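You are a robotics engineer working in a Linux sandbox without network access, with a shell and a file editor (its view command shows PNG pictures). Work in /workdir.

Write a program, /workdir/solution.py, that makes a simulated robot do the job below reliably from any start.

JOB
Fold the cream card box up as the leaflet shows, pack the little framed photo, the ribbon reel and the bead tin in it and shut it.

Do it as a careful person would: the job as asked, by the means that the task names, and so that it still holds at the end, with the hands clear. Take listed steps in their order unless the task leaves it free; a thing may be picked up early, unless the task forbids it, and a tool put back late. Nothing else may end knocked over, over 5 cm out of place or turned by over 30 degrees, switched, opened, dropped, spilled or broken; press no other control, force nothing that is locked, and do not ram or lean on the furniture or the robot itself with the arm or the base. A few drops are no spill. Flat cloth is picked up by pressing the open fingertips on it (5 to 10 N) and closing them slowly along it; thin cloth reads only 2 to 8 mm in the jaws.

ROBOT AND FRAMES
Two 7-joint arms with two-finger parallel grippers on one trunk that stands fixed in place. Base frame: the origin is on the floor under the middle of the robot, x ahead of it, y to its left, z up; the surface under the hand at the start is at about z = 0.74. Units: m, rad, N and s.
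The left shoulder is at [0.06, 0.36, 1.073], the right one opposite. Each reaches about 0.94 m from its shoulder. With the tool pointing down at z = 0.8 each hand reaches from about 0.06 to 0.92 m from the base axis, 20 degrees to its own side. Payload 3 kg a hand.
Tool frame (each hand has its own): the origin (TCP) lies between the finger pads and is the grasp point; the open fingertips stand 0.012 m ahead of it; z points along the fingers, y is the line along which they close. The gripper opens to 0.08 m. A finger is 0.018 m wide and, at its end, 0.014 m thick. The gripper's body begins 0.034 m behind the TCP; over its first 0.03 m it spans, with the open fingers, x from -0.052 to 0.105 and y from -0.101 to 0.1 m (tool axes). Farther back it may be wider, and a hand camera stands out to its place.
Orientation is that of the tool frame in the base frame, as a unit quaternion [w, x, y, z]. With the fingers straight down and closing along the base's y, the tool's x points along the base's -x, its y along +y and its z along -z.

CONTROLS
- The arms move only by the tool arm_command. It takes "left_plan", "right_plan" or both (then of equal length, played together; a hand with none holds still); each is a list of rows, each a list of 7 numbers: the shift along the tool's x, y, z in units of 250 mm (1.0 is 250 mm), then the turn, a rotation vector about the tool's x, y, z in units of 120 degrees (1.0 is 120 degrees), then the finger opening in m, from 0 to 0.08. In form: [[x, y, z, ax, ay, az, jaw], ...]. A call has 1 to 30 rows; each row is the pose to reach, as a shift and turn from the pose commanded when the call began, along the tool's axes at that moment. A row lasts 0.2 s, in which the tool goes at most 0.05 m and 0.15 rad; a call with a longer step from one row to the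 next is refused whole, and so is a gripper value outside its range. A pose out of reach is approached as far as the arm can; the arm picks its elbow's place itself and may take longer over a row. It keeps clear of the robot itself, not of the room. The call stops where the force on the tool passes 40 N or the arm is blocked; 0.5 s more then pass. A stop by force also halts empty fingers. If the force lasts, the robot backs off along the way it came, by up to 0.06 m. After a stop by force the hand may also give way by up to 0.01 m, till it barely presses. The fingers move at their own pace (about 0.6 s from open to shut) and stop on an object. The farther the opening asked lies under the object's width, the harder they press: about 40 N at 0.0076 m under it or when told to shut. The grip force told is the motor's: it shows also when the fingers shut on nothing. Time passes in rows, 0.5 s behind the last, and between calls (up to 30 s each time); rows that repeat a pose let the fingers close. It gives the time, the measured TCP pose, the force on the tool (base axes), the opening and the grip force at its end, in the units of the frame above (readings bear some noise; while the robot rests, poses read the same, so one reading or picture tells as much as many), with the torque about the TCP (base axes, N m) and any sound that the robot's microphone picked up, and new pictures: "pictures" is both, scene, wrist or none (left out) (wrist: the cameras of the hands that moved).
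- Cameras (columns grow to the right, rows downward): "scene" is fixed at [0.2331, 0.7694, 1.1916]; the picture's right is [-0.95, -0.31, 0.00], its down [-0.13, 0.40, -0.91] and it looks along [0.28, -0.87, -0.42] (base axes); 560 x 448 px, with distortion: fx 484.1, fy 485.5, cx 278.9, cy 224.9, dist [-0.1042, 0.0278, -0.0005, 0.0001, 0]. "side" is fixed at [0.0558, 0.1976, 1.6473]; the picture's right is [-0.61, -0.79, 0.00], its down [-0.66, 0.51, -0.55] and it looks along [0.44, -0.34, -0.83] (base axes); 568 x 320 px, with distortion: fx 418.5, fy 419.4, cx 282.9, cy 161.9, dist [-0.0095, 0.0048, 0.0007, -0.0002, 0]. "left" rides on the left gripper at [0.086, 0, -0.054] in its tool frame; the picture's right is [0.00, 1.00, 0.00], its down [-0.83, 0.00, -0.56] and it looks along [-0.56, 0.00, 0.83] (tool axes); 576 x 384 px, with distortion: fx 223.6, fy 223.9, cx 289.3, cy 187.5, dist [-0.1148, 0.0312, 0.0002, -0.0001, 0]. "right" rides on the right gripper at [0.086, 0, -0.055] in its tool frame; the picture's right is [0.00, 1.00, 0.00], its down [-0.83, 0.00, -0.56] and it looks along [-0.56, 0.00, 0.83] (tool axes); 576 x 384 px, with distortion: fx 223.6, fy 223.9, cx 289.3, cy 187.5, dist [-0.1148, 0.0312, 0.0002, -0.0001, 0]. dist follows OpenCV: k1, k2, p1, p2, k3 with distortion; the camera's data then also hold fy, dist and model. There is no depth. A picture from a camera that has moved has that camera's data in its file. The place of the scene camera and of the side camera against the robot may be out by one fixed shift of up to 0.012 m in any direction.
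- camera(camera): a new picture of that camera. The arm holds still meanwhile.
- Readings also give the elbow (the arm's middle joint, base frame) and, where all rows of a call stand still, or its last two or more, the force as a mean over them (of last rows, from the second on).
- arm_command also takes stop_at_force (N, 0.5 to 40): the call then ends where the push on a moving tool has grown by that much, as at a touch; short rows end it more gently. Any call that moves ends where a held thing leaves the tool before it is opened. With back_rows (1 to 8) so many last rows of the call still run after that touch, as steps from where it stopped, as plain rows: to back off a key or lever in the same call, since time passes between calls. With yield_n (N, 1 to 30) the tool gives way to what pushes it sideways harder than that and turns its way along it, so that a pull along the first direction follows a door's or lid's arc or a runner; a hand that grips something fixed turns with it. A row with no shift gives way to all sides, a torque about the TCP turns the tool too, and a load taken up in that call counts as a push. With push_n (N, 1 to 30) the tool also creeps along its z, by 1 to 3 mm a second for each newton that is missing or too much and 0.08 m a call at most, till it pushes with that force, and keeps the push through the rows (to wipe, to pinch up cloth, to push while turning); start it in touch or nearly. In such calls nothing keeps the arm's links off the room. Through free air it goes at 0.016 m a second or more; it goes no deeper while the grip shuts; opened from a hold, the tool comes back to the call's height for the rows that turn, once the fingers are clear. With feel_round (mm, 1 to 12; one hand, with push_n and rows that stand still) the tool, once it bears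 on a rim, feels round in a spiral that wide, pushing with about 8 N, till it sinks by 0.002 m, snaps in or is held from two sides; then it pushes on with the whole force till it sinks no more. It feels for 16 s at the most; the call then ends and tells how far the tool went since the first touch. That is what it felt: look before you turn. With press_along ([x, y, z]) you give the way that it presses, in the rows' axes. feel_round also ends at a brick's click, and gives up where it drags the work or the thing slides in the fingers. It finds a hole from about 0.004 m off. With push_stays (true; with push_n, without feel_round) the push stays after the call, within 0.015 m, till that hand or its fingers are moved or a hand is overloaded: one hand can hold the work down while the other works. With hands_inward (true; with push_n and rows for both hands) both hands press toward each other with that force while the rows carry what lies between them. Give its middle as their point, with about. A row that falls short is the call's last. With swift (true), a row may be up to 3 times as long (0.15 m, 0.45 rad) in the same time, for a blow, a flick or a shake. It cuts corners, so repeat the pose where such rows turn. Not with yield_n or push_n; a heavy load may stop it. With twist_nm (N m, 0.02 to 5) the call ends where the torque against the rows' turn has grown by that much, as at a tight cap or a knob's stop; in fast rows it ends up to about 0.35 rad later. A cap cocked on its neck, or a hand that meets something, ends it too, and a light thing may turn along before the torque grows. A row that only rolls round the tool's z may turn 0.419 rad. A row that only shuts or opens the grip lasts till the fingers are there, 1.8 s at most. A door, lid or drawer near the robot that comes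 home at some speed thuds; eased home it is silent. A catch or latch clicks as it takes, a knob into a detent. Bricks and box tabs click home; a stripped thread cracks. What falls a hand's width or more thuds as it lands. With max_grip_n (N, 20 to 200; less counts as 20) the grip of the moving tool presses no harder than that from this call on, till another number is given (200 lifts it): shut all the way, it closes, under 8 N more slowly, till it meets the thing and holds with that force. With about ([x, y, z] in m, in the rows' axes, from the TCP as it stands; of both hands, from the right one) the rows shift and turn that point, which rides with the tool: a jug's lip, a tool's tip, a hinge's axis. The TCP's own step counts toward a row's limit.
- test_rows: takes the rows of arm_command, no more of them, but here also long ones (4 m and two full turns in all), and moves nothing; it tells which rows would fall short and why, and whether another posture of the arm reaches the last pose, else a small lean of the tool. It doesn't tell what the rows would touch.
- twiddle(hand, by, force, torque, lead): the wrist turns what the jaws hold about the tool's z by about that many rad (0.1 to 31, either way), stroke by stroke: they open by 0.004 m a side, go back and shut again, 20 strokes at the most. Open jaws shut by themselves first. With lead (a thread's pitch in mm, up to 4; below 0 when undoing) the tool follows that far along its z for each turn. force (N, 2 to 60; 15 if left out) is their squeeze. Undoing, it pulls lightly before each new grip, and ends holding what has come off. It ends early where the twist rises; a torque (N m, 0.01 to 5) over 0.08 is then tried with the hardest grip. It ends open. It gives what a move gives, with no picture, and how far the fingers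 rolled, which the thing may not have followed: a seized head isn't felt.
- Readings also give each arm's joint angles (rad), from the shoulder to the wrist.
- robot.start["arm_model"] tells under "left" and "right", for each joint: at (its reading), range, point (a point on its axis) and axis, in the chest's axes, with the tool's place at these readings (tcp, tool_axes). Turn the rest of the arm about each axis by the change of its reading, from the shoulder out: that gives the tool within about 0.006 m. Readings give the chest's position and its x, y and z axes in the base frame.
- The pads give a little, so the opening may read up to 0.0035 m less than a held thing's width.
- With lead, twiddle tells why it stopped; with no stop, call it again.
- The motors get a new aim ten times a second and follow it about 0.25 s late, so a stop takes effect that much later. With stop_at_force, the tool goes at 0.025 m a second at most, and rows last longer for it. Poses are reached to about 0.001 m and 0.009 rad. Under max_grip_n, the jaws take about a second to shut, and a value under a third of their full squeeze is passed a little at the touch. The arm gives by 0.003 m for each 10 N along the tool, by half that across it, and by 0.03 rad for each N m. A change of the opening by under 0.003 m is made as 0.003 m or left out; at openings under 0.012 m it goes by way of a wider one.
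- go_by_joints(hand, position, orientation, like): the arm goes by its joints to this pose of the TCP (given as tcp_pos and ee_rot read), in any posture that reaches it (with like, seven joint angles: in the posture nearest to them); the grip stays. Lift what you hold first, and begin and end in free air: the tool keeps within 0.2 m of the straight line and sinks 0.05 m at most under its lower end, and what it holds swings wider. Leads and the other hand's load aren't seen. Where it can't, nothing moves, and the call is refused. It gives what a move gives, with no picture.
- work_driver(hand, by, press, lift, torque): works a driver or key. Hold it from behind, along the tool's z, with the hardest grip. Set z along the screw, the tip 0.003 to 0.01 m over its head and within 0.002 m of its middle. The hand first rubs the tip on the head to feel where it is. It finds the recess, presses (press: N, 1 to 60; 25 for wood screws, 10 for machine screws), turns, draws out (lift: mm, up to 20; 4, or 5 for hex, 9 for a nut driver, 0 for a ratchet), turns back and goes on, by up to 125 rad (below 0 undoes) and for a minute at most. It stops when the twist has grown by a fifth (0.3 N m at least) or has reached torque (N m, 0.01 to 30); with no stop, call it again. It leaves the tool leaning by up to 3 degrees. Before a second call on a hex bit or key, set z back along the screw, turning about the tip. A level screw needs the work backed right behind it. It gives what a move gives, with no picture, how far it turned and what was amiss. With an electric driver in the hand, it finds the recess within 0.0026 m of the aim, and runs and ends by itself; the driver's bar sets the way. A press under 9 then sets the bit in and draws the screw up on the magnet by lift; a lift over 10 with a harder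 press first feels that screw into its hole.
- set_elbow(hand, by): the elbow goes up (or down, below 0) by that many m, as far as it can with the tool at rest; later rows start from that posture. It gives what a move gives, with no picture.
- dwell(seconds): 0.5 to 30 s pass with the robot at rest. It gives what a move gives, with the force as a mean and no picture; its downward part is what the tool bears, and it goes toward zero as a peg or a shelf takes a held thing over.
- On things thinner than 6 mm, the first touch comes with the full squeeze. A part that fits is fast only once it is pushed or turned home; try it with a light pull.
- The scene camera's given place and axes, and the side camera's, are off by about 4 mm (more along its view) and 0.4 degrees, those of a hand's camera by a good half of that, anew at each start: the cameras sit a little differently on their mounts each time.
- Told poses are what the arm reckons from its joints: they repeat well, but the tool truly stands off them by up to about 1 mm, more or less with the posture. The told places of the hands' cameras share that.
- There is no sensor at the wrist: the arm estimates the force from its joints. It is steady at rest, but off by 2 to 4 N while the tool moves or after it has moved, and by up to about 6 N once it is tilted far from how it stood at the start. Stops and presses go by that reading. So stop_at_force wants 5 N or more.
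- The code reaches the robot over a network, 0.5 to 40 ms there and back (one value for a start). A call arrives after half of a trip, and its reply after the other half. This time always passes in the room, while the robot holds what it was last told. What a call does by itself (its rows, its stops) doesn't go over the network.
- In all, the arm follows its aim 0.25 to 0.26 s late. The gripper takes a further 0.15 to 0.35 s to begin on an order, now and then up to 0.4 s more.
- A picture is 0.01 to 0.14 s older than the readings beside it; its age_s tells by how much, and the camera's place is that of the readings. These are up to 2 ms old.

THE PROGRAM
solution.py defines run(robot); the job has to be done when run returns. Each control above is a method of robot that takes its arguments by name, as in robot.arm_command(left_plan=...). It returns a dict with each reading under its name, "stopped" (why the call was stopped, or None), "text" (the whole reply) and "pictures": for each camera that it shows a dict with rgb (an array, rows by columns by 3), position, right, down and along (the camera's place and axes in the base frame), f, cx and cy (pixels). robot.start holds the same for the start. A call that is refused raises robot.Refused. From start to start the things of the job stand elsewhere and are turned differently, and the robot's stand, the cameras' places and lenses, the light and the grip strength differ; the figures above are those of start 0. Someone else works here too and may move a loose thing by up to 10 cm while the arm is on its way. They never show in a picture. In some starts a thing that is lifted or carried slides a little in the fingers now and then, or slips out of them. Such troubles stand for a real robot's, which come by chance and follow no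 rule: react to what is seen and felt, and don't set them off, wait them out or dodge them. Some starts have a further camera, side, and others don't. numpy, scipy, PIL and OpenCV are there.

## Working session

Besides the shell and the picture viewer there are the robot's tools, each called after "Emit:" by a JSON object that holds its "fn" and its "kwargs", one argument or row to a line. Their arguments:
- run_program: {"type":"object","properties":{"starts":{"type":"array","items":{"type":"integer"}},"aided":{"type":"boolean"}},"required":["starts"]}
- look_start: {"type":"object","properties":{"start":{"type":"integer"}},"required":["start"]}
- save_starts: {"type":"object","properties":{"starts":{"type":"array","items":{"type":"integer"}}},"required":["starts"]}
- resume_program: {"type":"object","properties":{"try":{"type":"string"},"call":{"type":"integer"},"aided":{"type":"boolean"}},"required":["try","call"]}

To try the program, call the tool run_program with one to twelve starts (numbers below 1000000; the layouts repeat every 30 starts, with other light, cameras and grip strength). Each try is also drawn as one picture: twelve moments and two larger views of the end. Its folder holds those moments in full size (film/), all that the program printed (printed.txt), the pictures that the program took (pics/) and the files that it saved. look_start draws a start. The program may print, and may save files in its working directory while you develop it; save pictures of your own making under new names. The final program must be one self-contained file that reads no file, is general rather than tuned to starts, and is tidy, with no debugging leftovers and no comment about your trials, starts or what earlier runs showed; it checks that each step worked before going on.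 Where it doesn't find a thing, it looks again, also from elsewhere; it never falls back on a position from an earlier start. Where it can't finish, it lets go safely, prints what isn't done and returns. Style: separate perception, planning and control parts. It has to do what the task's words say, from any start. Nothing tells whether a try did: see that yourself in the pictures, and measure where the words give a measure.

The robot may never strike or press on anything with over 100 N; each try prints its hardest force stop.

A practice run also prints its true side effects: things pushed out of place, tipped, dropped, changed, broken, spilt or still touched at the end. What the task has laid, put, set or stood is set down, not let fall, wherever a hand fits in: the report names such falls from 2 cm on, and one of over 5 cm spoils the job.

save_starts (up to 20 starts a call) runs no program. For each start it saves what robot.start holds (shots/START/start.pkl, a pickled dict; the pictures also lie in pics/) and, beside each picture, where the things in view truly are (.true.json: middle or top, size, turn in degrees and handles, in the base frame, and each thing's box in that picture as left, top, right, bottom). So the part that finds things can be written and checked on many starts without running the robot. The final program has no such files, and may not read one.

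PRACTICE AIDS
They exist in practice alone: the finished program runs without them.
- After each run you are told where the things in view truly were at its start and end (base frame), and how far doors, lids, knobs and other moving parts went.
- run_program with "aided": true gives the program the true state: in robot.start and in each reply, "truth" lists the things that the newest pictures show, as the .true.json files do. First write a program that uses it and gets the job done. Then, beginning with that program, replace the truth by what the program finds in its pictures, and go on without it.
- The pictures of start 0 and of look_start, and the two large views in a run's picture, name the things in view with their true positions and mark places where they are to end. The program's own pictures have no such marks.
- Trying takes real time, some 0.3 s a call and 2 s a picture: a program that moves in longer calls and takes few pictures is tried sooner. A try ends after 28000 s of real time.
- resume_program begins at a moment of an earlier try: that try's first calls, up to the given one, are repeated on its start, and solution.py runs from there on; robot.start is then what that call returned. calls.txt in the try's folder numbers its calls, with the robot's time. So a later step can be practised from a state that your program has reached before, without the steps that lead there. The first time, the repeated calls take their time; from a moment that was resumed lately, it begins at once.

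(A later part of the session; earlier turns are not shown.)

Emit:
{"fn": "run_program", "kwargs": {
  "starts": [14,25,38,39,41,43,49,53,56,57],
  "aided": true
}}

```text
start 14: the program ran to its end; ended at 918 s after 464 calls; force stops 0; side effects: none; picture: runs/071_start14/film.png
truly, at the start (base frame, m): cream card box middle [0.722, 0.093, 0.741], turned 143.0 degrees; little framed photo middle [0.769, 0.367, 0.748], turned -88.0 degrees; cream card box inside top [0.721, 0.091, 0.743], turned 143.0 degrees; ribbon reel middle [0.64, 0.305, 0.749], turned -92.0 degrees; bead tin middle [0.665, -0.295, 0.749], turned -57.0 degrees; cream card box right front ear middle [0.695, 0.239, 0.741], turned to -0.0 degrees (shut 90.0, open 0.0); cream card box lid flap middle [0.554, -0.135, 0.741], turned to 0.0 degrees (shut 90.0, open 0.0); cream card box right side middle [0.634, 0.158, 0.741], turned to 0.0 degrees (shut 90.0, open 0.0); cream card box lid middle [0.607, -0.063, 0.741], turned to 0.0 degrees (shut 90.0, open 0.0); cream card box left lid wing middle [0.685, -0.124, 0.741], turned to 0.0 degrees (shut 90.0, open 0.0); cream card box right lid wing middle [0.526, -0.006, 0.741], turned to 0.0 degrees (shut 90.0, open 0.0); cream card box right back ear middle [0.576, 0.078, 0.741], turned to 0.0 degrees (shut 90.0, open 0.0); cream card box back wall middle [0.663, 0.013, 0.741], turned to -0.0 degrees (shut 90.0, open 0.0); cream card box left back ear middle [0.751, -0.051, 0.741], turned to 0.0 degrees (shut 90.0, open 0.0); cream card box front wall middle [0.781, 0.172, 0.741], turned to -0.0 degrees (shut 90.0, open 0.0); cream card box wall top middle [0.796, 0.193, 0.741], turned to -0.0 degrees (shut 90.0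, open 0.0)
truly, at the end (base frame, m): cream card box middle [0.581, 0.021, 0.741], turned -178.0 degrees; little framed photo middle [0.613, 0.036, 0.751], turned -179.0 degrees; cream card box inside top [0.581, 0.019, 0.743], turned -178.0 degrees; ribbon reel middle [0.559, -0.016, 0.752], turned -121.0 degrees; bead tin middle [0.544, 0.047, 0.752], turned -88.0 degrees; cream card box wall top middle [0.578, 0.094, 0.787], turned to 88.8 degrees (shut 90.0, open 0.0); cream card box front wall middle [0.578, 0.097, 0.764], turned to 89.3 degrees (shut 90.0, open 0.0); cream card box inner wall middle [0.578, 0.09, 0.765], turned to 90.3 degrees (shut 90.0, open 0.0); cream card box lid flap middle [0.578, 0.086, 0.764], turned to 85.3 degrees (shut 90.0, open 0.0); cream card box left front ear middle [0.636, 0.096, 0.764], turned to 89.6 degrees (shut 90.0, open 0.0); cream card box right front ear middle [0.52, 0.092, 0.764], turned to 89.6 degrees (shut 90.0, open 0.0); cream card box back wall middle [0.584, -0.057, 0.764], turned to 87.3 degrees (shut 90.0, open 0.0); cream card box right back ear middle [0.522, -0.055, 0.764], turned to 89.4 degrees (shut 90.0, open 0.0); cream card box left back ear middle [0.645, -0.05, 0.764], turned to 89.4 degrees (shut 90.0, open 0.0); cream card box lid middle [0.581, 0.014, 0.784], turned to 94.3 degrees (shut 90.0, open 0.0); cream card box left lid wing middle [0.662, 0.019, 0.767], turned to 92.6 degrees (shut 90.0, open 0.0)
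truly, parts that move: cream card box right front ear turns from 90 (shut) to 0 (open) degrees: -0 at the start, -27.9 to 157.3 on the way, 89.6 at the end; cream card box lid flap turns from 90 (shut) to 0 (open) degrees: 0 at the start, 0 to 100.9 on the way, 85.3 at the end; cream card box right side turns from 90 (shut) to 0 (open) degrees: 0 at the start, 0 to 146.3 on the way, 89.5 at the end; cream card box lid turns from 90 (shut) to 0 (open) degrees: 0 at the start, -0.7 to 94.3 on the way, 94.3 at the end; cream card box left lid wing turns from 90 (shut) to 0 (open) degrees: 0 at the start, 0 to 156.8 on the way, 92.6 at the end; cream card box right lid wing turns from 90 (shut) to 0 (open) degrees: 0 at the start, 0 to 157.5 on the way, 93.1 at the end; cream card box right back ear turns from 90 (shut) to 0 (open) degrees: 0 at the start, -27.9 to 153.2 on the way, 89.4 at the end; cream card box back wall turns from 90 (shut) to 0 (open) degrees: -0 at the start, -0.1 to 90.6 on the way, 87.3 at the end
The box is folded, packed and shut.

start 25: the program ran to its end; ended at 259 s after 128 calls; force stops 0; side effects: none; picture: runs/071_start25/film.png
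truly, at the start (base frame, m): cream card box middle [0.712, 0.019, 0.741], turned -167.0 degrees; little framed photo middle [0.789, 0.295, 0.748], turned -106.0 degrees; cream card box inside top [0.712, 0.017, 0.743], turned -167.0 degrees; ribbon reel middle [0.661, 0.241, 0.749], turned -60.0 degrees; bead tin middle [0.693, -0.351, 0.749], turned -86.0 degrees; cream card box right lid wing middle [0.658, -0.194, 0.741], turned to 0.0 degrees (shut 90.0, open 0.0); cream card box right back ear middle [0.627, -0.101, 0.741], turned to 0.0 degrees (shut 90.0, open 0.0); cream card box lid middle [0.754, -0.169, 0.741], turned to 0.0 degrees (shut 90.0, open 0.0); cream card box right side middle [0.606, -0.005, 0.741], turned to 0.0 degrees (shut 90.0, open 0.0); cream card box inner wall middle [0.679, 0.166, 0.741], turned to 0.0 degrees (shut 90.0, open 0.0); cream card box lid flap middle [0.774, -0.257, 0.741], turned to 0.0 degrees (shut 90.0, open 0.0); cream card box back wall middle [0.734, -0.078, 0.741], turned to -0.0 degrees (shut 90.0, open 0.0); cream card box right front ear middle [0.583, 0.095, 0.741], turned to -0.0 degrees (shut 90.0, open 0.0); cream card box wall top middle [0.685, 0.141, 0.741], turned to -0.0 degrees (shut 90.0, open 0.0); cream card box front wall middle [0.69, 0.116, 0.741], turned to -0.0 degrees (shut 90.0, open 0.0); cardboard base middle [0.661, -0.485, 0.745], turned 74.0 degrees
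truly, at the end (base frame, m): cream card box middle [0.708, 0.021, 0.742], turned -167.0 degrees; little framed photo middle [0.789, 0.295, 0.748], turned -106.0 degrees; cream card box inside top [0.709, 0.02, 0.743], turned -167.0 degrees; ribbon reel middle [0.658, 0.3, 0.749], turned -60.0 degrees; bead tin middle [0.693, -0.351, 0.749], turned -86.0 degrees; cream card box lid middle [0.753, -0.166, 0.742], turned to 0.0 degrees (shut 90.0, open 0.0); cream card box inner wall middle [0.673, 0.168, 0.741], turned to 0.2 degrees (shut 90.0, open 0.0); cream card box wall top middle [0.679, 0.143, 0.742], turned to -0.2 degrees (shut 90.0, open 0.0); cream card box front wall middle [0.685, 0.118, 0.742], turned to 0.0 degrees (shut 90.0, open 0.0); cream card box lid flap middle [0.774, -0.254, 0.742], turned to 0.0 degrees (shut 90.0, open 0.0); cream card box right lid wing middle [0.657, -0.192, 0.742], turned to 0.0 degrees (shut 90.0, open 0.0); cream card box left lid wing middle [0.85, -0.146, 0.742], turned to 0.0 degrees (shut 90.0, open 0.0); cream card box back wall middle [0.731, -0.075, 0.742], turned to -0.0 degrees (shut 90.0, open 0.0); cream card box right front ear middle [0.579, 0.095, 0.745], turned to 0.0 degrees (shut 90.0, open 0.0); cream card box left front ear middle [0.791, 0.146, 0.742], turned to 0.5 degrees (shut 90.0, open 0.0); cream card box right back ear middle [0.625, -0.1, 0.745], turned to 0.0 degrees (shut 90.0, open 0.0)
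truly, parts that move: cream card box right lid wing turns from 90 (shut) to 0 (open) degrees: 0 at the start, 0 to 0 on the way, 0 at the end; cream card box right back ear turns from 90 (shut) to 0 (open) degrees: 0 at the start, 0 to 0 on the way, 0 at the end; cream card box lid turns from 90 (shut) to 0 (open) degrees: 0 at the start, 0 to 0 on the way, 0 at the end; cream card box right side turns from 90 (shut) to 0 (open) degrees: 0 at the start, 0 to 8.5 on the way, 8.3 at the end; cream card box inner wall turns from 90 (shut) to 0 (open) degrees: 0 at the start, 0 to 0.5 on the way, 0.2 at the end; cream card box lid flap turns from 90 (shut) to 0 (open) degrees: 0 at the start, 0 to 0 on the way, 0 at the end; cream card box back wall turns from 90 (shut) to 0 (open) degrees: -0 at the start, -0 to -0 on the way, -0 at the end; cream card box right front ear turns from 90 (shut) to 0 (open) degrees: -0 at the start, -0 to -0 on the way, 0 at the end
Giving up: could not fold the near side. Not done: fold the near side, fold the far side, fold the near back ear, fold the far back ear, fold the near front ear, fold the

start 38: the program ran to its end; ended at 1526 s after 1034 calls; force stops 0; side effects: none; picture: runs/071_start38/film.png
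truly, at the start (base frame, m): cream card box middle [0.543, 0.101, 0.741], turned 168.0 degrees; little framed photo middle [0.593, 0.353, 0.748], turned -87.0 degrees; cream card box inside top [0.543, 0.1, 0.743], turned 168.0 degrees; ribbon reel middle [0.447, 0.344, 0.749], turned -88.0 degrees; bead tin middle [0.542, -0.287, 0.749], turned -96.0 degrees; cream card box right front ear middle [0.457, 0.223, 0.741], turned to -0.0 degrees (shut 90.0, open 0.0); cream card box inner wall middle [0.574, 0.249, 0.741], turned to 0.0 degrees (shut 90.0, open 0.0); cream card box wall top middle [0.569, 0.224, 0.741], turned to -0.0 degrees (shut 90.0, open 0.0); cream card box front wall middle [0.563, 0.198, 0.741], turned to -0.0 degrees (shut 90.0, open 0.0); cream card box right side middle [0.436, 0.123, 0.741], turned to 0.0 degrees (shut 90.0, open 0.0); gift box leaflet middle [0.806, -0.06, 0.873], turned -105.0 degrees; cream card box left lid wing middle [0.601, -0.111, 0.741], turned to 0.0 degrees (shut 90.0, open 0.0); cream card box left front ear middle [0.671, 0.179, 0.741], turned to -0.0 degrees (shut 90.0, open 0.0); cream card box lid middle [0.504, -0.088, 0.741], turned to 0.0 degrees (shut 90.0, open 0.0); cream card box left back ear middle [0.63, -0.017, 0.741], turned to 0.0 degrees (shut 90.0, open 0.0); cream card box lid flap middle [0.486, -0.176, 0.741], turned to 0.0 degrees (shut 90.0, open 0.0)
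truly, at the end (base frame, m): cream card box middle [0.441, 0.121, 0.791], turned -180.0 degrees; little framed photo middle [0.593, 0.353, 0.748], turned -87.0 degrees; cream card box inside top [0.441, 0.119, 0.791], turned -180.0 degrees; ribbon reel middle [0.444, 0.392, 0.749], turned -88.0 degrees; bead tin middle [0.584, -0.301, 0.749], turned -79.0 degrees; cream card box front wall middle [0.44, 0.165, 0.858], turned to 89.4 degrees (shut 90.0, open 0.0); cream card box inner wall middle [0.44, 0.159, 0.854], turned to 94.5 degrees (shut 90.0, open 0.0); cream card box wall top middle [0.44, 0.148, 0.873], turned to 84.5 degrees (shut 90.0, open 0.0); cream card box right front ear middle [0.382, 0.162, 0.856], turned to 89.6 degrees (shut 90.0, open 0.0); cream card box left front ear middle [0.499, 0.163, 0.856], turned to 89.6 degrees (shut 90.0, open 0.0); cream card box lid middle [0.441, -0.054, 0.742], turned to -0.0 degrees (shut 90.0, open 0.0); cream card box lid flap middle [0.441, -0.143, 0.742], turned to 0.2 degrees (shut 90.0, open 0.0); cream card box left back ear middle [0.502, 0.051, 0.761], turned to 91.0 degrees (shut 90.0, open 0.0); cream card box right back ear middle [0.379, 0.051, 0.761], turned to 90.6 degrees (shut 90.0, open 0.0); cream card box left lid wing middle [0.54, -0.057, 0.742], turned to 0.3 degrees (shut 90.0, open 0.0); cream card box right lid wing middle [0.342, -0.057, 0.742], turned to 0.4 degrees (shut 90.0, open 0.0)
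truly, parts that move: cream card box right front ear turns from 90 (shut) to 0 (open) degrees: -0 at the start, -27.9 to 157.3 on the way, 89.6 at the end; cream card box inner wall turns from 90 (shut) to 0 (open) degrees: 0 at the start, 0 to 103.5 on the way, 94.5 at the end; cream card box wall top turns from 90 (shut) to 0 (open) degrees: -0 at the start, -0.3 to 97.7 on the way, 84.5 at the end; cream card box front wall turns from 90 (shut) to 0 (open) degrees: -0 at the start, -0.1 to 90.7 on the way, 89.4 at the end; cream card box right side turns from 90 (shut) to 0 (open) degrees: 0 at the start, 0 to 146.4 on the way, 89 at the end; cream card box left lid wing turns from 90 (shut) to 0 (open) degrees: 0 at the start, 0 to 0.3 on the way, 0.3 at the end; cream card box left front ear turns from 90 (shut) to 0 (open) degrees: -0 at the start, -27.9 to 153 on the way, 89.6 at the end; cream card box lid turns from 90 (shut) to 0 (open) degrees: 0 at the start, -0.3 to 0.2 on the way, -0 at the end
Trying to fold the near back ear: stopped in row 4 (right hand): the held thing left the tool; the commanded pose is now the measured one.
Trying to fold the back wall: stopped in row 4 (right hand): the held thing left the tool; the commanded pose is now the measured one.
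Trying to fold the near wing: stopped (right hand): the arm was blocked (forearm on something outside); the commanded pose is now the measured one.
Trying to fold the near wing: stopped (right hand): the arm was blocked; the commanded pose is now the measured one.
Trying to fold the near wing: stopped (right hand): the arm was blocked; the commanded pose is now the measured one.
Giving up: could not fold the near wing. Not done: fold the near wing, fold the far wing, fold the flap, set the tray down, pack the little framed photo, pack the ribbon

start 39: the program ran to its end; ended at 658 s after 313 calls; force stops 3, the hardest at 59 N; side effects: none; picture: runs/071_start39/film.png
truly, at the start (base frame, m): cream card box middle [0.62, 0.025, 0.741], turned 179.0 degrees; little framed photo middle [0.667, 0.307, 0.748], turned -74.0 degrees; cream card box inside top [0.62, 0.023, 0.743], turned 179.0 degrees; ribbon reel middle [0.53, 0.287, 0.749], turned -102.0 degrees; bead tin middle [0.608, -0.348, 0.749], turned -75.0 degrees; cream card box inner wall middle [0.623, 0.175, 0.741], turned to 0.0 degrees (shut 90.0, open 0.0); cream card box right front ear middle [0.513, 0.129, 0.741], turned to -0.0 degrees (shut 90.0, open 0.0); cream card box wall top middle [0.622, 0.15, 0.741], turned to -0.0 degrees (shut 90.0, open 0.0); cream card box front wall middle [0.622, 0.124, 0.741], turned to -0.0 degrees (shut 90.0, open 0.0); cream card box lid middle [0.616, -0.169, 0.741], turned to 0.0 degrees (shut 90.0, open 0.0); cream card box left lid wing middle [0.715, -0.174, 0.741], turned to 0.0 degrees (shut 90.0, open 0.0); cream card box lid flap middle [0.614, -0.258, 0.741], turned to 0.0 degrees (shut 90.0, open 0.0); cream card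 box back wall middle [0.618, -0.075, 0.741], turned to -0.0 degrees (shut 90.0, open 0.0); cream card box left back ear middle [0.727, -0.076, 0.741], turned to 0.0 degrees (shut 90.0, open 0.0); cream card box right lid wing middle [0.516, -0.169, 0.741], turned to 0.0 degrees (shut 90.0, open 0.0); cream card box right side middle [0.511, 0.027, 0.741], turned to 0.0 degrees (shut 90.0, open 0.0)
truly, at the end (base frame, m): cream card box middle [0.478, 0.079, 0.741], turned -178.0 degrees; little framed photo middle [0.667, 0.307, 0.748], turned -74.0 degrees; cream card box inside top [0.478, 0.077, 0.743], turned -178.0 degrees; ribbon reel middle [0.532, 0.327, 0.749], turned -103.0 degrees; bead tin middle [0.612, -0.367, 0.749], turned -76.0 degrees; cream card box inner wall middle [0.475, 0.167, 0.791], turned to 73.7 degrees (shut 90.0, open 0.0); cream card box wall top middle [0.474, 0.186, 0.778], turned to 33.7 degrees (shut 90.0, open 0.0); cream card box front wall middle [0.475, 0.171, 0.758], turned to 47.7 degrees (shut 90.0, open 0.0); cream card box lid middle [0.483, -0.114, 0.741], turned to 0.0 degrees (shut 90.0, open 0.0); cream card box right front ear middle [0.416, 0.148, 0.765], turned to 94.6 degrees (shut 90.0, open 0.0); cream card box left front ear middle [0.535, 0.154, 0.766], turned to 89.8 degrees (shut 90.0, open 0.0); cream card box lid flap middle [0.486, -0.204, 0.742], turned to 0.2 degrees (shut 90.0, open 0.0); cream card box left lid wing middle [0.583, -0.114, 0.742], turned to 0.4 degrees (shut 90.0, open 0.0); cream card box right lid wing middle [0.384, -0.12, 0.742], turned to 0.2 degrees (shut 90.0, open 0.0); cream card box back wall middle [0.481, -0.02, 0.741], turned to -0.0 degrees (shut 90.0, open 0.0); cream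 card box left back ear middle [0.542, 0.008, 0.765], turned to 90.4 degrees (shut 90.0, open 0.0)
truly, parts that move: cream card box inner wall turns from 90 (shut) to 0 (open) degrees: 0 at the start, 0 to 127.8 on the way, 73.7 at the end; cream card box right front ear turns from 90 (shut) to 0 (open) degrees: -0 at the start, -27.9 to 159.9 on the way, 94.6 at the end; cream card box wall top turns from 90 (shut) to 0 (open) degrees: -0 at the start, -0.2 to 60.4 on the way, 33.7 at the end; cream card box front wall turns from 90 (shut) to 0 (open) degrees: -0 at the start, -0.1 to 90.9 on the way, 47.7 at the end; cream card box lid turns from 90 (shut) to 0 (open) degrees: 0 at the start, 0 to 0.2 on the way, 0 at the end; cream card box left lid wing turns from 90 (shut) to 0 (open) degrees: 0 at the start, 0 to 0.4 on the way, 0.4 at the end; cream card box lid flap turns from 90 (shut) to 0 (open) degrees: 0 at the start, 0 to 0.2 on the way, 0.2 at the end; cream card box back wall turns from 90 (shut) to 0 (open) degrees: -0 at the start, -0.4 to 8.8 on the way, -0 at the end
Trying to roll and lock the front wall: stopped in row 9 (left hand): the force on the tool passed its limit at 52 N (the readings are from after the stop); the commanded
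Trying to roll and lock the front wall: stopped in row 9 (left hand): the force on the tool passed its limit at 57 N (the readings are from after the stop); the commanded
Trying to roll and lock the front wall: stopped in row 9 (left hand): the force on the tool passed its limit at 59 N (the readings are from after the stop); the commanded
Giving up: could not roll and lock the front wall. Not done: roll and lock the front wall, fold the back wall, fold the near wing, fold the far wing, fold the flap, set t

start 41: the program ran to its end; ended at 647 s after 310 calls; force stops 3, the hardest at 57 N; side effects: none; picture: runs/071_start41/film.png
truly, at the start (base frame, m): cream card box middle [0.474, 0.035, 0.741], turned -170.0 degrees; little framed photo middle [0.576, 0.297, 0.748], turned -83.0 degrees; cream card box inside top [0.474, 0.033, 0.743], turned -170.0 degrees; ribbon reel middle [0.399, 0.306, 0.749], turned -79.0 degrees; bead tin middle [0.478, -0.336, 0.749], turned -67.0 degrees; cream card box left lid wing middle [0.605, -0.141, 0.741], turned to 0.0 degrees (shut 90.0, open 0.0); cream card box left back ear middle [0.598, -0.044, 0.741], turned to 0.0 degrees (shut 90.0, open 0.0); cream card box lid middle [0.507, -0.155, 0.741], turned to 0.0 degrees (shut 90.0, open 0.0); cream card box back wall middle [0.491, -0.063, 0.741], turned to -0.0 degrees (shut 90.0, open 0.0); gift box leaflet middle [0.803, -0.064, 0.873], turned -77.0 degrees; cream card box lid flap middle [0.522, -0.244, 0.741], turned to 0.0 degrees (shut 90.0, open 0.0); cream card box left side middle [0.582, 0.054, 0.741], turned to 0.0 degrees (shut 90.0, open 0.0); cream card box right lid wing middle [0.41, -0.175, 0.741], turned to 0.0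 degrees (shut 90.0, open 0.0); cream card box right back ear middle [0.383, -0.081, 0.741], turned to 0.0 degrees (shut 90.0, open 0.0); cream card box inner wall middle [0.448, 0.183, 0.741], turned to 0.0 degrees (shut 90.0, open 0.0); cream card box wall top middle [0.453, 0.158, 0.741], turned to -0.0 degrees (shut 90.0, open 0.0)
truly, at the end (base frame, m): cream card box middle [0.408, -0.011, 0.741], turned 179.0 degrees; little framed photo middle [0.576, 0.297, 0.748], turned -83.0 degrees; cream card box inside top [0.408, -0.013, 0.743], turned 179.0 degrees; ribbon reel middle [0.399, 0.306, 0.749], turned -79.0 degrees; bead tin middle [0.548, -0.353, 0.749], turned -67.0 degrees; cream card box inner wall middle [0.409, 0.078, 0.79], turned to 74.7 degrees (shut 90.0, open 0.0); cream card box wall top middle [0.409, 0.098, 0.777], turned to 33.8 degrees (shut 90.0, open 0.0); cream card box front wall middle [0.409, 0.082, 0.758], turned to 46.0 degrees (shut 90.0, open 0.0); cream card box lid middle [0.406, -0.204, 0.741], turned to 0.0 degrees (shut 90.0, open 0.0); cream card box right front ear middle [0.35, 0.062, 0.765], turned to 91.2 degrees (shut 90.0, open 0.0); cream card box left front ear middle [0.468, 0.061, 0.765], turned to 90.7 degrees (shut 90.0, open 0.0); cream card box lid flap middle [0.406, -0.294, 0.742], turned to 0.1 degrees (shut 90.0, open 0.0); cream card box left lid wing middle [0.505, -0.208, 0.742], turned to 0.3 degrees (shut 90.0, open 0.0); cream card box right lid wing middle [0.307, -0.206, 0.742], turned to 0.2 degrees (shut 90.0, open 0.0); cream card box back wall middle [0.407, -0.11, 0.741], turned to 0.0 degrees (shut 90.0, open 0.0); cream card box left back ear middle [0.47, -0.084, 0.765], turned to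 90.9 degrees (shut 90.0, open 0.0)
truly, parts that move: cream card box left lid wing turns from 90 (shut) to 0 (open) degrees: 0 at the start, 0 to 0.3 on the way, 0.3 at the end; cream card box left back ear turns from 90 (shut) to 0 (open) degrees: 0 at the start, -27.9 to 155.5 on the way, 90.9 at the end; cream card box lid turns from 90 (shut) to 0 (open) degrees: 0 at the start, -0.1 to 0.2 on the way, 0 at the end; cream card box back wall turns from 90 (shut) to 0 (open) degrees: -0 at the start, -0.3 to 0.1 on the way, 0 at the end; cream card box lid flap turns from 90 (shut) to 0 (open) degrees: 0 at the start, 0 to 0.1 on the way, 0.1 at the end; cream card box left side turns from 90 (shut) to 0 (open) degrees: 0 at the start, 0 to 146.5 on the way, 87.1 at the end; cream card box right lid wing turns from 90 (shut) to 0 (open) degrees: 0 at the start, 0 to 0.2 on the way, 0.2 at the end; cream card box right back ear turns from 90 (shut) to 0 (open) degrees: 0 at the start, -27.9 to 157.2 on the way, 92.5 at the end
Trying to roll and lock the front wall: stopped in row 9 (left hand): the force on the tool passed its limit at 46 N (the readings are from after the stop); the commanded
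Trying to roll and lock the front wall: stopped in row 10 (left hand): the force on the tool passed its limit at 52 N (the readings are from after the stop); the commande
Trying to roll and lock the front wall: stopped in row 9 (left hand): the force on the tool passed its limit at 57 N (the readings are from after the stop); the commanded
Giving up: could not roll and lock the front wall. Not done: roll and lock the front wall, fold the back wall, fold the near wing, fold the far wing, fold the flap, set t

start 43: the program ran to its end; ended at 5 s after 1 calls; force stops 0; side effects: none; picture: runs/071_start43/film.png
truly, at the start (base frame, m): cream card box middle [0.673, 0.027, 0.741], turned 8.0 degrees; little framed photo middle [0.779, 0.359, 0.748], turned -108.0 degrees; cream card box inside top [0.673, 0.028, 0.743], turned 8.0 degrees; ribbon reel middle [0.6, 0.403, 0.749], turned -95.0 degrees; bead tin middle [0.669, -0.225, 0.749], turned -77.0 degrees; cream card box left lid wing middle [0.548, 0.208, 0.741], turned to 0.0 degrees (shut 90.0, open 0.0); cream card box lid flap middle [0.635, 0.307, 0.741], turned to 0.0 degrees (shut 90.0, open 0.0); cream card box lid middle [0.647, 0.218, 0.741], turned to 0.0 degrees (shut 90.0, open 0.0); cream card box left front ear middle [0.578, -0.089, 0.741], turned to -0.0 degrees (shut 90.0, open 0.0); cream card box left back ear middle [0.552, 0.11, 0.741], turned to 0.0 degrees (shut 90.0, open 0.0); cream card box inner wall middle [0.693, -0.123, 0.741], turned to 0.0 degrees (shut 90.0, open 0.0); cream card box back wall middle [0.659, 0.125, 0.741], turned to -0.0 degrees (shut 90.0, open 0.0); cream card box wall top middle [0.689, -0.097, 0.741], turned to -0.0 degrees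 (shut 90.0, open 0.0); cream card box front wall middle [0.686, -0.072, 0.741], turned to -0.0 degrees (shut 90.0, open 0.0); cream card box left side middle [0.565, 0.012, 0.741], turned to 0.0 degrees (shut 90.0, open 0.0); cream card box right lid wing middle [0.745, 0.234, 0.741], turned to 0.0 degrees (shut 90.0, open 0.0)
truly, at the end (base frame, m): cream card box middle [0.673, 0.027, 0.741], turned 8.0 degrees; little framed photo middle [0.779, 0.359, 0.748], turned -108.0 degrees; cream card box inside top [0.673, 0.028, 0.743], turned 8.0 degrees; ribbon reel middle [0.6, 0.403, 0.749], turned -95.0 degrees; bead tin middle [0.669, -0.225, 0.749], turned -77.0 degrees; cream card box left lid wing middle [0.548, 0.208, 0.741], turned to 0.0 degrees (shut 90.0, open 0.0); cream card box lid flap middle [0.635, 0.307, 0.741], turned to 0.0 degrees (shut 90.0, open 0.0); cream card box lid middle [0.647, 0.218, 0.741], turned to 0.0 degrees (shut 90.0, open 0.0); cream card box left back ear middle [0.552, 0.11, 0.741], turned to 0.0 degrees (shut 90.0, open 0.0); cream card box back wall middle [0.659, 0.125, 0.741], turned to -0.0 degrees (shut 90.0, open 0.0); cream card box right lid wing middle [0.745, 0.234, 0.741], turned to 0.0 degrees (shut 90.0, open 0.0); cream card box left front ear middle [0.578, -0.089, 0.741], turned to -0.0 degrees (shut 90.0, open 0.0); cream card box left side middle [0.565, 0.012, 0.741], turned to 0.0 degrees (shut 90.0, open 0.0); cream card box right back ear middle [0.767, 0.139, 0.741], turned to 0.0 degrees (shut 90.0, open 0.0); cardboard base middle [0.641, -0.364, 0.745], turned 75.0 degrees; cream card box inner wall middle [0.693, -0.123, 0.741], turned to 0.0 degrees (shut 90.0, open 0.0)
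truly, parts that move: cream card box left lid wing turns from 90 (shut) to 0 (open) degrees: 0 at the start, 0 to 0 on the way, 0 at the end; cream card box lid flap turns from 90 (shut) to 0 (open) degrees: 0 at the start, 0 to 0 on the way, 0 at the end; cream card box lid turns from 90 (shut) to 0 (open) degrees: 0 at the start, 0 to 0 on the way, 0 at the end; cream card box left front ear turns from 90 (shut) to 0 (open) degrees: -0 at the start, -0 to -0 on the way, -0 at the end; cream card box left back ear turns from 90 (shut) to 0 (open) degrees: 0 at the start, 0 to 0 on the way, 0 at the end; cream card box inner wall turns from 90 (shut) to 0 (open) degrees: 0 at the start, 0 to 0 on the way, 0 at the end; cream card box back wall turns from 90 (shut) to 0 (open) degrees: -0 at the start, -0 to -0 on the way, -0 at the end; cream card box wall top turns from 90 (shut) to 0 (open) degrees: -0 at the start, -0 to -0 on the way, -0 at the end
Giving up: stopped (right hand): the arm was blocked (forearm on something outside); the commanded pose is now the measured one. Not done: fold the box, pack it, shut it.

start 49: the program ran to its end; ended at 844 s after 435 calls; force stops 0; side effects: none; picture: runs/071_start49/film.png
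truly, at the start (base frame, m): cream card box middle [0.62, -0.137, 0.741], turned -26.0 degrees; little framed photo middle [0.702, 0.27, 0.748], turned -70.0 degrees; cream card box inside top [0.62, -0.136, 0.743], turned -26.0 degrees; ribbon reel middle [0.604, 0.203, 0.749], turned -104.0 degrees; bead tin middle [0.617, -0.391, 0.749], turned -75.0 degrees; cream card box inner wall middle [0.554, -0.273, 0.741], turned to 0.0 degrees (shut 90.0, open 0.0); cream card box wall top middle [0.565, -0.25, 0.741], turned to -0.0 degrees (shut 90.0, open 0.0); cream card box front wall middle [0.577, -0.227, 0.741], turned to -0.0 degrees (shut 90.0, open 0.0); cream card box left lid wing middle [0.615, 0.082, 0.741], turned to 0.0 degrees (shut 90.0, open 0.0); cream card box right front ear middle [0.674, -0.276, 0.741], turned to -0.0 degrees (shut 90.0, open 0.0); cream card box left front ear middle [0.477, -0.182, 0.741], turned to -0.0 degrees (shut 90.0, open 0.0); cream card box lid flap middle [0.742, 0.118, 0.741], turned to 0.0 degrees (shut 90.0, open 0.0); cream card box left back ear middle [0.564, -0.001, 0.741], turned to 0.0 degrees (shut 90.0, open 0.0); cream card box lid middle [0.703, 0.037, 0.741], turned to 0.0 degrees (shut 90.0, open 0.0); cream card box right side middle [0.718, -0.185, 0.741], turned to 0.0 degrees (shut 90.0, open 0.0); cream card box left side middle [0.521, -0.09, 0.741], turned to 0.0 degrees (shut 90.0, open 0.0)
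truly, at the end (base frame, m): cream card box middle [0.557, -0.055, 0.741], turned 0.0 degrees; little framed photo middle [0.527, -0.066, 0.751], turned 180.0 degrees; cream card box inside top [0.557, -0.053, 0.743], turned 0.0 degrees; ribbon reel middle [0.582, -0.017, 0.752], turned -130.0 degrees; bead tin middle [0.593, -0.079, 0.752], turned -91.0 degrees; cream card box wall top middle [0.556, -0.128, 0.787], turned to 84.2 degrees (shut 90.0, open 0.0); cream card box front wall middle [0.556, -0.131, 0.764], turned to 89.4 degrees (shut 90.0, open 0.0); cream card box inner wall middle [0.556, -0.124, 0.765], turned to 94.8 degrees (shut 90.0, open 0.0); cream card box lid flap middle [0.556, -0.12, 0.765], turned to 85.6 degrees (shut 90.0, open 0.0); cream card box left front ear middle [0.498, -0.127, 0.764], turned to 89.6 degrees (shut 90.0, open 0.0); cream card box right front ear middle [0.614, -0.128, 0.764], turned to 89.6 degrees (shut 90.0, open 0.0); cream card box back wall middle [0.557, 0.023, 0.764], turned to 87.3 degrees (shut 90.0, open 0.0); cream card box left back ear middle [0.496, 0.019, 0.764], turned to 89.5 degrees (shut 90.0, open 0.0); cream card box right back ear middle [0.618, 0.018, 0.764], turned to 89.6 degrees (shut 90.0, open 0.0); cream card box lid middle [0.557, -0.047, 0.785], turned to 94.0 degrees (shut 90.0, open 0.0); cream card box left lid wing middle [0.476, -0.049, 0.768], turned to 94.1 degrees (shut 90.0, open 0.0)
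truly, parts that move: cream card box inner wall turns from 90 (shut) to 0 (open) degrees: 0 at the start, 0 to 109.3 on the way, 94.8 at the end; cream card box wall top turns from 90 (shut) to 0 (open) degrees: -0 at the start, -0.3 to 97.6 on the way, 84.2 at the end; cream card box front wall turns from 90 (shut) to 0 (open) degrees: -0 at the start, -0.1 to 90.7 on the way, 89.4 at the end; cream card box left lid wing turns from 90 (shut) to 0 (open) degrees: 0 at the start, 0 to 159.2 on the way, 94.1 at the end; cream card box right front ear turns from 90 (shut) to 0 (open) degrees: -0 at the start, -27.9 to 152 on the way, 89.6 at the end; cream card box left front ear turns from 90 (shut) to 0 (open) degrees: -0 at the start, -27.9 to 157.2 on the way, 89.6 at the end; cream card box lid flap turns from 90 (shut) to 0 (open) degrees: 0 at the start, 0 to 100.9 on the way, 85.6 at the end; cream card box left back ear turns from 90 (shut) to 0 (open) degrees: 0 at the start, -27.9 to 155.2 on the way, 89.5 at the end
The box is folded, packed and shut.

start 53: the program ran to its end; ended at 660 s after 323 calls; force stops 3, the hardest at 48 N; side effects: none; picture: runs/071_start53/film.png
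truly, at the start (base frame, m): cream card box middle [0.581, 0.072, 0.741], turned -179.0 degrees; little framed photo middle [0.641, 0.312, 0.748], turned -57.0 degrees; cream card box inside top [0.581, 0.07, 0.743], turned -179.0 degrees; ribbon reel middle [0.498, 0.357, 0.749], turned -94.0 degrees; bead tin middle [0.555, -0.293, 0.749], turned -89.0 degrees; cream card box lid middle [0.585, -0.122, 0.741], turned to 0.0 degrees (shut 90.0, open 0.0); gift box leaflet middle [0.813, -0.07, 0.873], turned -97.0 degrees; cream card box left lid wing middle [0.684, -0.122, 0.741], turned to 0.0 degrees (shut 90.0, open 0.0); cream card box lid flap middle [0.587, -0.211, 0.741], turned to 0.0 degrees (shut 90.0, open 0.0); cream card box back wall middle [0.583, -0.028, 0.741], turned to -0.0 degrees (shut 90.0, open 0.0); cream card box left back ear middle [0.692, -0.025, 0.741], turned to 0.0 degrees (shut 90.0, open 0.0); cream card box right lid wing middle [0.486, -0.127, 0.741], turned to 0.0 degrees (shut 90.0, open 0.0); cream card box right front ear middle [0.469, 0.171, 0.741], turned to -0.0 degrees (shut 90.0, open 0.0); cream card box right back ear middle [0.474, -0.03, 0.741], turned to 0.0 degrees (shut 90.0, open 0.0); cream card box inner wall middle [0.577, 0.222, 0.741], turned to 0.0 degrees (shut 90.0, open 0.0); cream card box wall top middle [0.578, 0.197, 0.741], turned to -0.0 degrees (shut 90.0, open 0.0)
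truly, at the end (base frame, m): cream card box middle [0.472, 0.056, 0.742], turned -178.0 degrees; little framed photo middle [0.641, 0.312, 0.748], turned -57.0 degrees; cream card box inside top [0.472, 0.055, 0.743], turned -178.0 degrees; ribbon reel middle [0.498, 0.357, 0.749], turned -94.0 degrees; bead tin middle [0.556, -0.328, 0.749], turned -88.0 degrees; cream card box inner wall middle [0.469, 0.15, 0.79], turned to 74.7 degrees (shut 90.0, open 0.0); cream card box wall top middle [0.469, 0.168, 0.775], turned to 29.9 degrees (shut 90.0, open 0.0); cream card box lid middle [0.479, -0.137, 0.741], turned to 0.0 degrees (shut 90.0, open 0.0); cream card box front wall middle [0.469, 0.15, 0.756], turned to 41.2 degrees (shut 90.0, open 0.0); cream card box right front ear middle [0.411, 0.125, 0.765], turned to 93.8 degrees (shut 90.0, open 0.0); cream card box left front ear middle [0.529, 0.13, 0.765], turned to 92.8 degrees (shut 90.0, open 0.0); cream card box lid flap middle [0.482, -0.226, 0.742], turned to 0.1 degrees (shut 90.0, open 0.0); cream card box right lid wing middle [0.38, -0.143, 0.742], turned to 0.2 degrees (shut 90.0, open 0.0); cream card box back wall middle [0.476, -0.043, 0.742], turned to -0.0 degrees (shut 90.0, open 0.0); cream card box left lid wing middle [0.578, -0.137, 0.742], turned to 0.3 degrees (shut 90.0, open 0.0); cream card box right back ear middle [0.412, -0.018, 0.765], turned to 92.4 degrees (shut 90.0, open 0.0)
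truly, parts that move: cream card box lid turns from 90 (shut) to 0 (open) degrees: 0 at the start, 0 to 0.1 on the way, 0 at the end; cream card box left lid wing turns from 90 (shut) to 0 (open) degrees: 0 at the start, 0 to 0.3 on the way, 0.3 at the end; cream card box lid flap turns from 90 (shut) to 0 (open) degrees: 0 at the start, 0 to 0.1 on the way, 0.1 at the end; cream card box back wall turns from 90 (shut) to 0 (open) degrees: -0 at the start, -0 to 0.1 on the way, -0 at the end; cream card box left back ear turns from 90 (shut) to 0 (open) degrees: 0 at the start, -27.9 to 157.4 on the way, 93.3 at the end; cream card box right lid wing turns from 90 (shut) to 0 (open) degrees: 0 at the start, 0 to 0.2 on the way, 0.2 at the end; cream card box right front ear turns from 90 (shut) to 0 (open) degrees: -0 at the start, -27.9 to 157.5 on the way, 93.8 at the end; cream card box right back ear turns from 90 (shut) to 0 (open) degrees: 0 at the start, -27.9 to 156 on the way, 92.4 at the end
Trying to roll and lock the front wall: stopped in row 9 (left hand): the force on the tool passed its limit at 48 N (the readings are from after the stop); the commanded
Trying to roll and lock the front wall: stopped in row 11 (left hand): the force on the tool passed its limit at 40 N (the readings are from after the stop); the commande
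Trying to roll and lock the front wall: stopped in row 11 (left hand): the force on the tool passed its limit at 40 N (the readings are from after the stop); the commande
Giving up: could not roll and lock the front wall. Not done: roll and lock the front wall, fold the back wall, fold the near wing, fold the far wing, fold the flap, set t

start 56: the program ran to its end; ended at 985 s after 499 calls; force stops 0; side effects: none; picture: runs/071_start56/film.png
truly, at the start (base frame, m): cream card box middle [0.716, 0.087, 0.741], turned -172.0 degrees; little framed photo middle [0.741, 0.344, 0.748], turned -96.0 degrees; cream card box inside top [0.716, 0.085, 0.743], turned -172.0 degrees; ribbon reel middle [0.625, 0.359, 0.749], turned -87.0 degrees; bead tin middle [0.704, -0.29, 0.749], turned -76.0 degrees; cream card box right lid wing middle [0.644, -0.121, 0.741], turned to 0.0 degrees (shut 90.0, open 0.0); cream card box right back ear middle [0.621, -0.026, 0.741], turned to 0.0 degrees (shut 90.0, open 0.0); cream card box lid middle [0.742, -0.105, 0.741], turned to 0.0 degrees (shut 90.0, open 0.0); cream card box lid flap middle [0.754, -0.194, 0.741], turned to 0.0 degrees (shut 90.0, open 0.0); cream card box back wall middle [0.729, -0.012, 0.741], turned to -0.0 degrees (shut 90.0, open 0.0); cream card box right side middle [0.608, 0.072, 0.741], turned to 0.0 degrees (shut 90.0, open 0.0); cream card box left lid wing middle [0.841, -0.094, 0.741], turned to 0.0 degrees (shut 90.0, open 0.0); cream card box left back ear middle [0.837, 0.003, 0.741], turned to 0.0 degrees (shut 90.0, open 0.0); cream card box right front ear middle [0.594, 0.173, 0.741], turned to -0.0 degrees (shut 90.0, open 0.0); cardboard base middle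 [0.719, -0.436, 0.745], turned 110.0 degrees; cream card box inner wall middle [0.696, 0.236, 0.741], turned to 0.0 degrees (shut 90.0, open 0.0)
truly, at the end (base frame, m): cream card box middle [0.569, 0.061, 0.741], turned -178.0 degrees; little framed photo middle [0.6, 0.079, 0.751], turned -179.0 degrees; cream card box inside top [0.569, 0.059, 0.743], turned -178.0 degrees; ribbon reel middle [0.546, 0.024, 0.752], turned -118.0 degrees; bead tin middle [0.533, 0.087, 0.752], turned -88.0 degrees; cream card box wall top middle [0.567, 0.134, 0.787], turned to 83.0 degrees (shut 90.0, open 0.0); cream card box front wall middle [0.567, 0.138, 0.764], turned to 89.4 degrees (shut 90.0, open 0.0); cream card box inner wall middle [0.567, 0.131, 0.765], turned to 96.0 degrees (shut 90.0, open 0.0); cream card box lid flap middle [0.567, 0.126, 0.764], turned to 85.1 degrees (shut 90.0, open 0.0); cream card box right front ear middle [0.509, 0.133, 0.764], turned to 89.6 degrees (shut 90.0, open 0.0); cream card box left front ear middle [0.625, 0.136, 0.764], turned to 89.6 degrees (shut 90.0, open 0.0); cream card box back wall middle [0.571, -0.017, 0.764], turned to 87.3 degrees (shut 90.0, open 0.0); cream card box right back ear middle [0.509, -0.014, 0.764], turned to 89.5 degrees (shut 90.0, open 0.0); cream card box left back ear middle [0.632, -0.011, 0.764], turned to 89.5 degrees (shut 90.0, open 0.0); cream card box lid middle [0.569, 0.054, 0.784], turned to 94.5 degrees (shut 90.0, open 0.0); cream card box right lid wing middle [0.488, 0.054, 0.767], turned to 93.4 degrees (shut 90.0, open 0.0)
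truly, parts that move: cream card box right lid wing turns from 90 (shut) to 0 (open) degrees: 0 at the start, 0 to 158.2 on the way, 93.4 at the end; cream card box right back ear turns from 90 (shut) to 0 (open) degrees: 0 at the start, -27.9 to 158.3 on the way, 89.5 at the end; cream card box lid turns from 90 (shut) to 0 (open) degrees: 0 at the start, -0.6 to 94.5 on the way, 94.5 at the end; cream card box lid flap turns from 90 (shut) to 0 (open) degrees: 0 at the start, 0 to 101.8 on the way, 85.1 at the end; cream card box back wall turns from 90 (shut) to 0 (open) degrees: -0 at the start, -0.1 to 90.7 on the way, 87.3 at the end; cream card box right side turns from 90 (shut) to 0 (open) degrees: 0 at the start, 0 to 146.4 on the way, 89.5 at the end; cream card box left lid wing turns from 90 (shut) to 0 (open) degrees: 0 at the start, 0 to 159.3 on the way, 93.9 at the end; cream card box left back ear turns from 90 (shut) to 0 (open) degrees: 0 at the start, -27 to 156.5 on the way, 89.5 at the end
The box is folded, packed and shut.

start 57: the program ran to its end; ended at 922 s after 481 calls; force stops 0; side effects: none; picture: runs/071_start57/film.png
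truly, at the start (base frame, m): cream card box middle [0.471, -0.179, 0.741], turned -18.0 degrees; little framed photo middle [0.597, 0.177, 0.748], turned -64.0 degrees; cream card box inside top [0.472, -0.177, 0.743], turned -18.0 degrees; ribbon reel middle [0.48, 0.178, 0.749], turned -83.0 degrees; bead tin middle [0.553, -0.449, 0.749], turned -67.0 degrees; cream card box right front ear middle [0.543, -0.31, 0.741], turned to -0.0 degrees (shut 90.0, open 0.0); cream card box inner wall middle [0.424, -0.322, 0.741], turned to 0.0 degrees (shut 90.0, open 0.0); cream card box wall top middle [0.432, -0.298, 0.741], turned to -0.0 degrees (shut 90.0, open 0.0); cream card box front wall middle [0.44, -0.273, 0.741], turned to -0.0 degrees (shut 90.0, open 0.0); cardboard base middle [0.563, -0.575, 0.745], turned 89.0 degrees; cream card box left lid wing middle [0.439, 0.038, 0.741], turned to 0.0 degrees (shut 90.0, open 0.0); cream card box left back ear middle [0.399, -0.051, 0.741], turned to 0.0 degrees (shut 90.0, open 0.0); cream card box right side middle [0.575, -0.213, 0.741], turned to 0.0 degrees (shut 90.0, open 0.0); cream card box lid middle [0.532, 0.004, 0.741], turned to 0.0 degrees (shut 90.0, open 0.0); cream card box lid flap middle [0.56, 0.089, 0.741], turned to 0.0 degrees (shut 90.0, open 0.0); cream card box back wall middle [0.502, -0.085, 0.741], turned to -0.0 degrees (shut 90.0, open 0.0)
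truly, at the end (base frame, m): cream card box middle [0.507, -0.095, 0.741], turned 2.0 degrees; little framed photo middle [0.478, -0.111, 0.751], turned 2.0 degrees; cream card box inside top [0.507, -0.093, 0.743], turned 2.0 degrees; ribbon reel middle [0.529, -0.059, 0.752], turned -166.0 degrees; bead tin middle [0.544, -0.116, 0.752], turned -87.0 degrees; cream card box wall top middle [0.509, -0.168, 0.787], turned to 85.6 degrees (shut 90.0, open 0.0); cream card box front wall middle [0.509, -0.172, 0.764], turned to 89.4 degrees (shut 90.0, open 0.0); cream card box inner wall middle [0.509, -0.165, 0.765], turned to 93.4 degrees (shut 90.0, open 0.0); cream card box lid flap middle [0.509, -0.16, 0.764], turned to 85.2 degrees (shut 90.0, open 0.0); cream card box left front ear middle [0.451, -0.17, 0.764], turned to 89.6 degrees (shut 90.0, open 0.0); cream card box right front ear middle [0.567, -0.167, 0.764], turned to 89.6 degrees (shut 90.0, open 0.0); cream card box back wall middle [0.505, -0.017, 0.764], turned to 87.3 degrees (shut 90.0, open 0.0); cream card box left back ear middle [0.444, -0.023, 0.764], turned to 89.4 degrees (shut 90.0, open 0.0); cream card box right back ear middle [0.566, -0.02, 0.764], turned to 89.4 degrees (shut 90.0, open 0.0); cream card box lid middle [0.507, -0.088, 0.784], turned to 94.4 degrees (shut 90.0, open 0.0); cream card box left lid wing middle [0.426, -0.092, 0.767], turned to 93.4 degrees (shut 90.0, open 0.0)
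truly, parts that move: cream card box right front ear turns from 90 (shut) to 0 (open) degrees: -0 at the start, -27.9 to 154.3 on the way, 89.6 at the end; cream card box inner wall turns from 90 (shut) to 0 (open) degrees: 0 at the start, 0 to 106.7 on the way, 93.4 at the end; cream card box wall top turns from 90 (shut) to 0 (open) degrees: -0 at the start, -0.4 to 97 on the way, 85.6 at the end; cream card box front wall turns from 90 (shut) to 0 (open) degrees: -0 at the start, -0.1 to 90.7 on the way, 89.4 at the end; cream card box left lid wing turns from 90 (shut) to 0 (open) degrees: 0 at the start, 0 to 158.3 on the way, 93.4 at the end; cream card box left back ear turns from 90 (shut) to 0 (open) degrees: 0 at the start, -27.5 to 156.9 on the way, 89.4 at the end; cream card box right side turns from 90 (shut) to 0 (open) degrees: 0 at the start, 0 to 146.5 on the way, 89.5 at the end; cream card box lid turns from 90 (shut) to 0 (open) degrees: 0 at the start, -0.8 to 94.4 on the way, 94.4 at the end
The box is folded, packed and shut.
```

```bash
cd /workdir; python3 dev/dig.py 071 | cut -c1-170 | awk '{print}' | head -120
```

```text
071_start14 DONE t=918 n=21 share 0.72/0.84
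071_start25 FAIL t=259 n=5 share 0.68/0.77
  s1 92: RFe=-12/0 RBe=-12/0
  s1 TROUBLE at 128 ['<module>:74', 'run:1681', 'run:1562', 'carry_out:1553']
  s1 Giving up: could not fold the near side. Not done: fold the near side, fold the far side, fold the near back ear, fold the far back ear, fold the near
071_start38 FAIL t=1526 n=49 share 0.82/0.92
  s2 140: tin->[ 580 -295  749]e25
  s3 ! 241 stopped in row 4 (right hand): the held thing left the tool; the commanded pose is now the measured one
  s3 TROUBLE at 241 ['set_aside:1264', 'put:1254', 'travel:1144', 'move:1041', 'move_both:1037']
  s3 248: tin->[ 584 -294  749]e22
  s3 270: tin->[ 588 -295  749]e24
  s5 682: tin->[ 588 -304  749]e27
  s9 ! 914 stopped in row 4 (right hand): the held thing left the tool; the commanded pose is now the measured one
  s9 TROUBLE at 914 ['set_aside:1264', 'put:1254', 'travel:1144', 'move:1041', 'move_both:1037']
  s9 921: tin->[ 584 -301  749]?
  s10 TROUBLE at 988 ['fold_wing:1447', 'fold_over:1339', 'lift_edge:1326', 'travel:1141', 'fly:1077']
  s10 ! 989 the right forearm leant on something, up to 5 N
  s10 996: Rw=44/0
  s10 TROUBLE at 1007 ['carry_out:1546', 'fold_wing:1447', 'fold_over:1342', 'travel:1141', 'fly:1077']
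  s10 1015: Rw=30/0
  s10 TROUBLE at 1026 ['carry_out:1546', 'fold_wing:1447', 'fold_over:1342', 'travel:1141', 'fly:1077']
  s10 1034: Rw=18/0
  s10 TROUBLE at 1034 ['<module>:74', 'run:1681', 'run:1562', 'carry_out:1553']
  s10 Giving up: could not fold the near wing. Not done: fold the near wing, fold the far wing, fold the flap, set the tray down, pack the little framed pho
071_start39 FAIL t=658 n=15 share 0.74/0.91
  s8 ! 228 stopped in row 20 (left hand): the held thing left the tool; the commanded pose is now the measured one
  s8 ! 229 stopped in row 4 (left hand): the held thing left the tool; the commanded pose is now the measured one
  s8 ! 235 stopped in row 9 (left hand): the force on the tool passed its limit at 52 N (the readings are from after the stop); the commanded pose is now t
  s8 TROUBLE at 235 ['run:1562', 'carry_out:1546', 'roll_front:1408', 'move:1041', 'move_both:1037']
  s8 244: T=56/31 I=49/74
  s8 ! 272 stopped in row 18 (left hand): the held thing left the tool; the commanded pose is now the measured one
  s8 ! 273 stopped in row 6 (left hand): the held thing left the tool; the commanded pose is now the measured one
  s8 ! 279 stopped in row 9 (left hand): the force on the tool passed its limit at 57 N (the readings are from after the stop); the commanded pose is now t
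  s8 TROUBLE at 279 ['run:1562', 'carry_out:1546', 'roll_front:1408', 'move:1041', 'move_both:1037']
  s8 ! 298 stopped in row 18 (left hand): the held thing left the tool; the commanded pose is now the measured one
  s8 ! 304 stopped in row 9 (left hand): the force on the tool passed its limit at 59 N (the readings are from after the stop); the commanded pose is now t
  s8 TROUBLE at 304 ['run:1562', 'carry_out:1546', 'roll_front:1408', 'move:1041', 'move_both:1037']
  s8 313: T=56/34
  s8 TROUBLE at 313 ['<module>:74', 'run:1681', 'run:1562', 'carry_out:1553']
  s8 Giving up: could not roll and lock the front wall. Not done: roll and lock the front wall, fold the back wall, fold the near wing, fold the far wing, 
071_start41 FAIL t=647 n=15 share 0.77/0.90
  s8 ! 245 stopped in row 22 (left hand): the held thing left the tool; the commanded pose is now the measured one
  s8 ! 251 stopped in row 9 (left hand): the force on the tool passed its limit at 46 N (the readings are from after the stop); the commanded pose is now t
  s8 TROUBLE at 251 ['run:1562', 'carry_out:1546', 'roll_front:1408', 'move:1041', 'move_both:1037']
  s8 260: T=56/31 I=49/75
  s8 ! 276 stopped in row 10 (left hand): the force on the tool passed its limit at 52 N (the readings are from after the stop); the commanded pose is now 
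  s8 TROUBLE at 276 ['run:1562', 'carry_out:1546', 'roll_front:1408', 'move:1041', 'move_both:1037']
  s8 ! 301 stopped in row 9 (left hand): the force on the tool passed its limit at 57 N (the readings are from after the stop); the commanded pose is now t
  s8 TROUBLE at 301 ['run:1562', 'carry_out:1546', 'roll_front:1408', 'move:1041', 'move_both:1037']
  s8 310: T=56/34
  s8 TROUBLE at 310 ['<module>:74', 'run:1681', 'run:1562', 'carry_out:1553']
  s8 Giving up: could not roll and lock the front wall. Not done: roll and lock the front wall, fold the back wall, fold the near wing, fold the far wing, 
071_start43 FAIL  n=0 share 0/0.00
  s TROUBLE at 1 ['run:1681', 'run:1558', 'survey:1177', 'overlook:1155', 'fly:1077']
  s Giving up: stopped (right hand): the arm was blocked (forearm on something outside); the commanded pose is now the measured one. Not done: fold the bo
071_start49 DONE t=844 n=20 share 0.62/0.87
  s12 325: Fl=67/59
  s17 435: photo->[527 -66 751]? tin->[593 -79 752]?
071_start53 FAIL t=660 n=16 share 0.85/0.90
  s5 154: RFe=47/94
  s5 192: RFe=82/94
  s8 ! 274 stopped in row 9 (left hand): the force on the tool passed its limit at 48 N (the readings are from after the stop); the commanded pose is now t
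  s8 TROUBLE at 274 ['run:1562', 'carry_out:1546', 'roll_front:1408', 'move:1041', 'move_both:1037']
  s8 283: I=24/75
  s8 ! 293 stopped in row 11 (left hand): the force on the tool passed its limit at 40 N (the readings are from after the stop); the commanded pose is now 
  s8 TROUBLE at 293 ['run:1562', 'carry_out:1546', 'roll_front:1405', 'move:1041', 'move_both:1037']
  s8 ! 313 stopped in row 11 (left hand): the force on the tool passed its limit at 40 N (the readings are from after the stop); the commanded pose is now 
  s8 TROUBLE at 313 ['run:1562', 'carry_out:1546', 'roll_front:1405', 'move:1041', 'move_both:1037']
  s8 TROUBLE at 323 ['<module>:74', 'run:1681', 'run:1562', 'carry_out:1553']
  s8 Giving up: could not roll and lock the front wall. Not done: roll and lock the front wall, fold the back wall, fold the near wing, fold the far wing, 
071_start56 DONE t=985 n=22 share 0.54/0.79
  s5 172: RFe=10/92
  s5 190: RFe=76/93
  s8 ! 263 stopped in row 18 (left hand): the held thing left the tool; the commanded pose is now the measured one
  s8 276: RFe=76/90
  s10 321: share 0.57
  s11 341: share 0.54
  s11 369: share 0.54
  s12 397: share 0.55 Fl=69/59
  s17 499: photo->[600  79 751]? tin->[533  87 752]?
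071_start57 DONE t=922 n=23 share 0.6/0.87
  s12 379: Fl=67/59
  s16 454: tin->[ 542 -113  761]tilt17e6
  s17 481: photo->[ 478 -111  751]? tin->[ 544 -116  752]?
```

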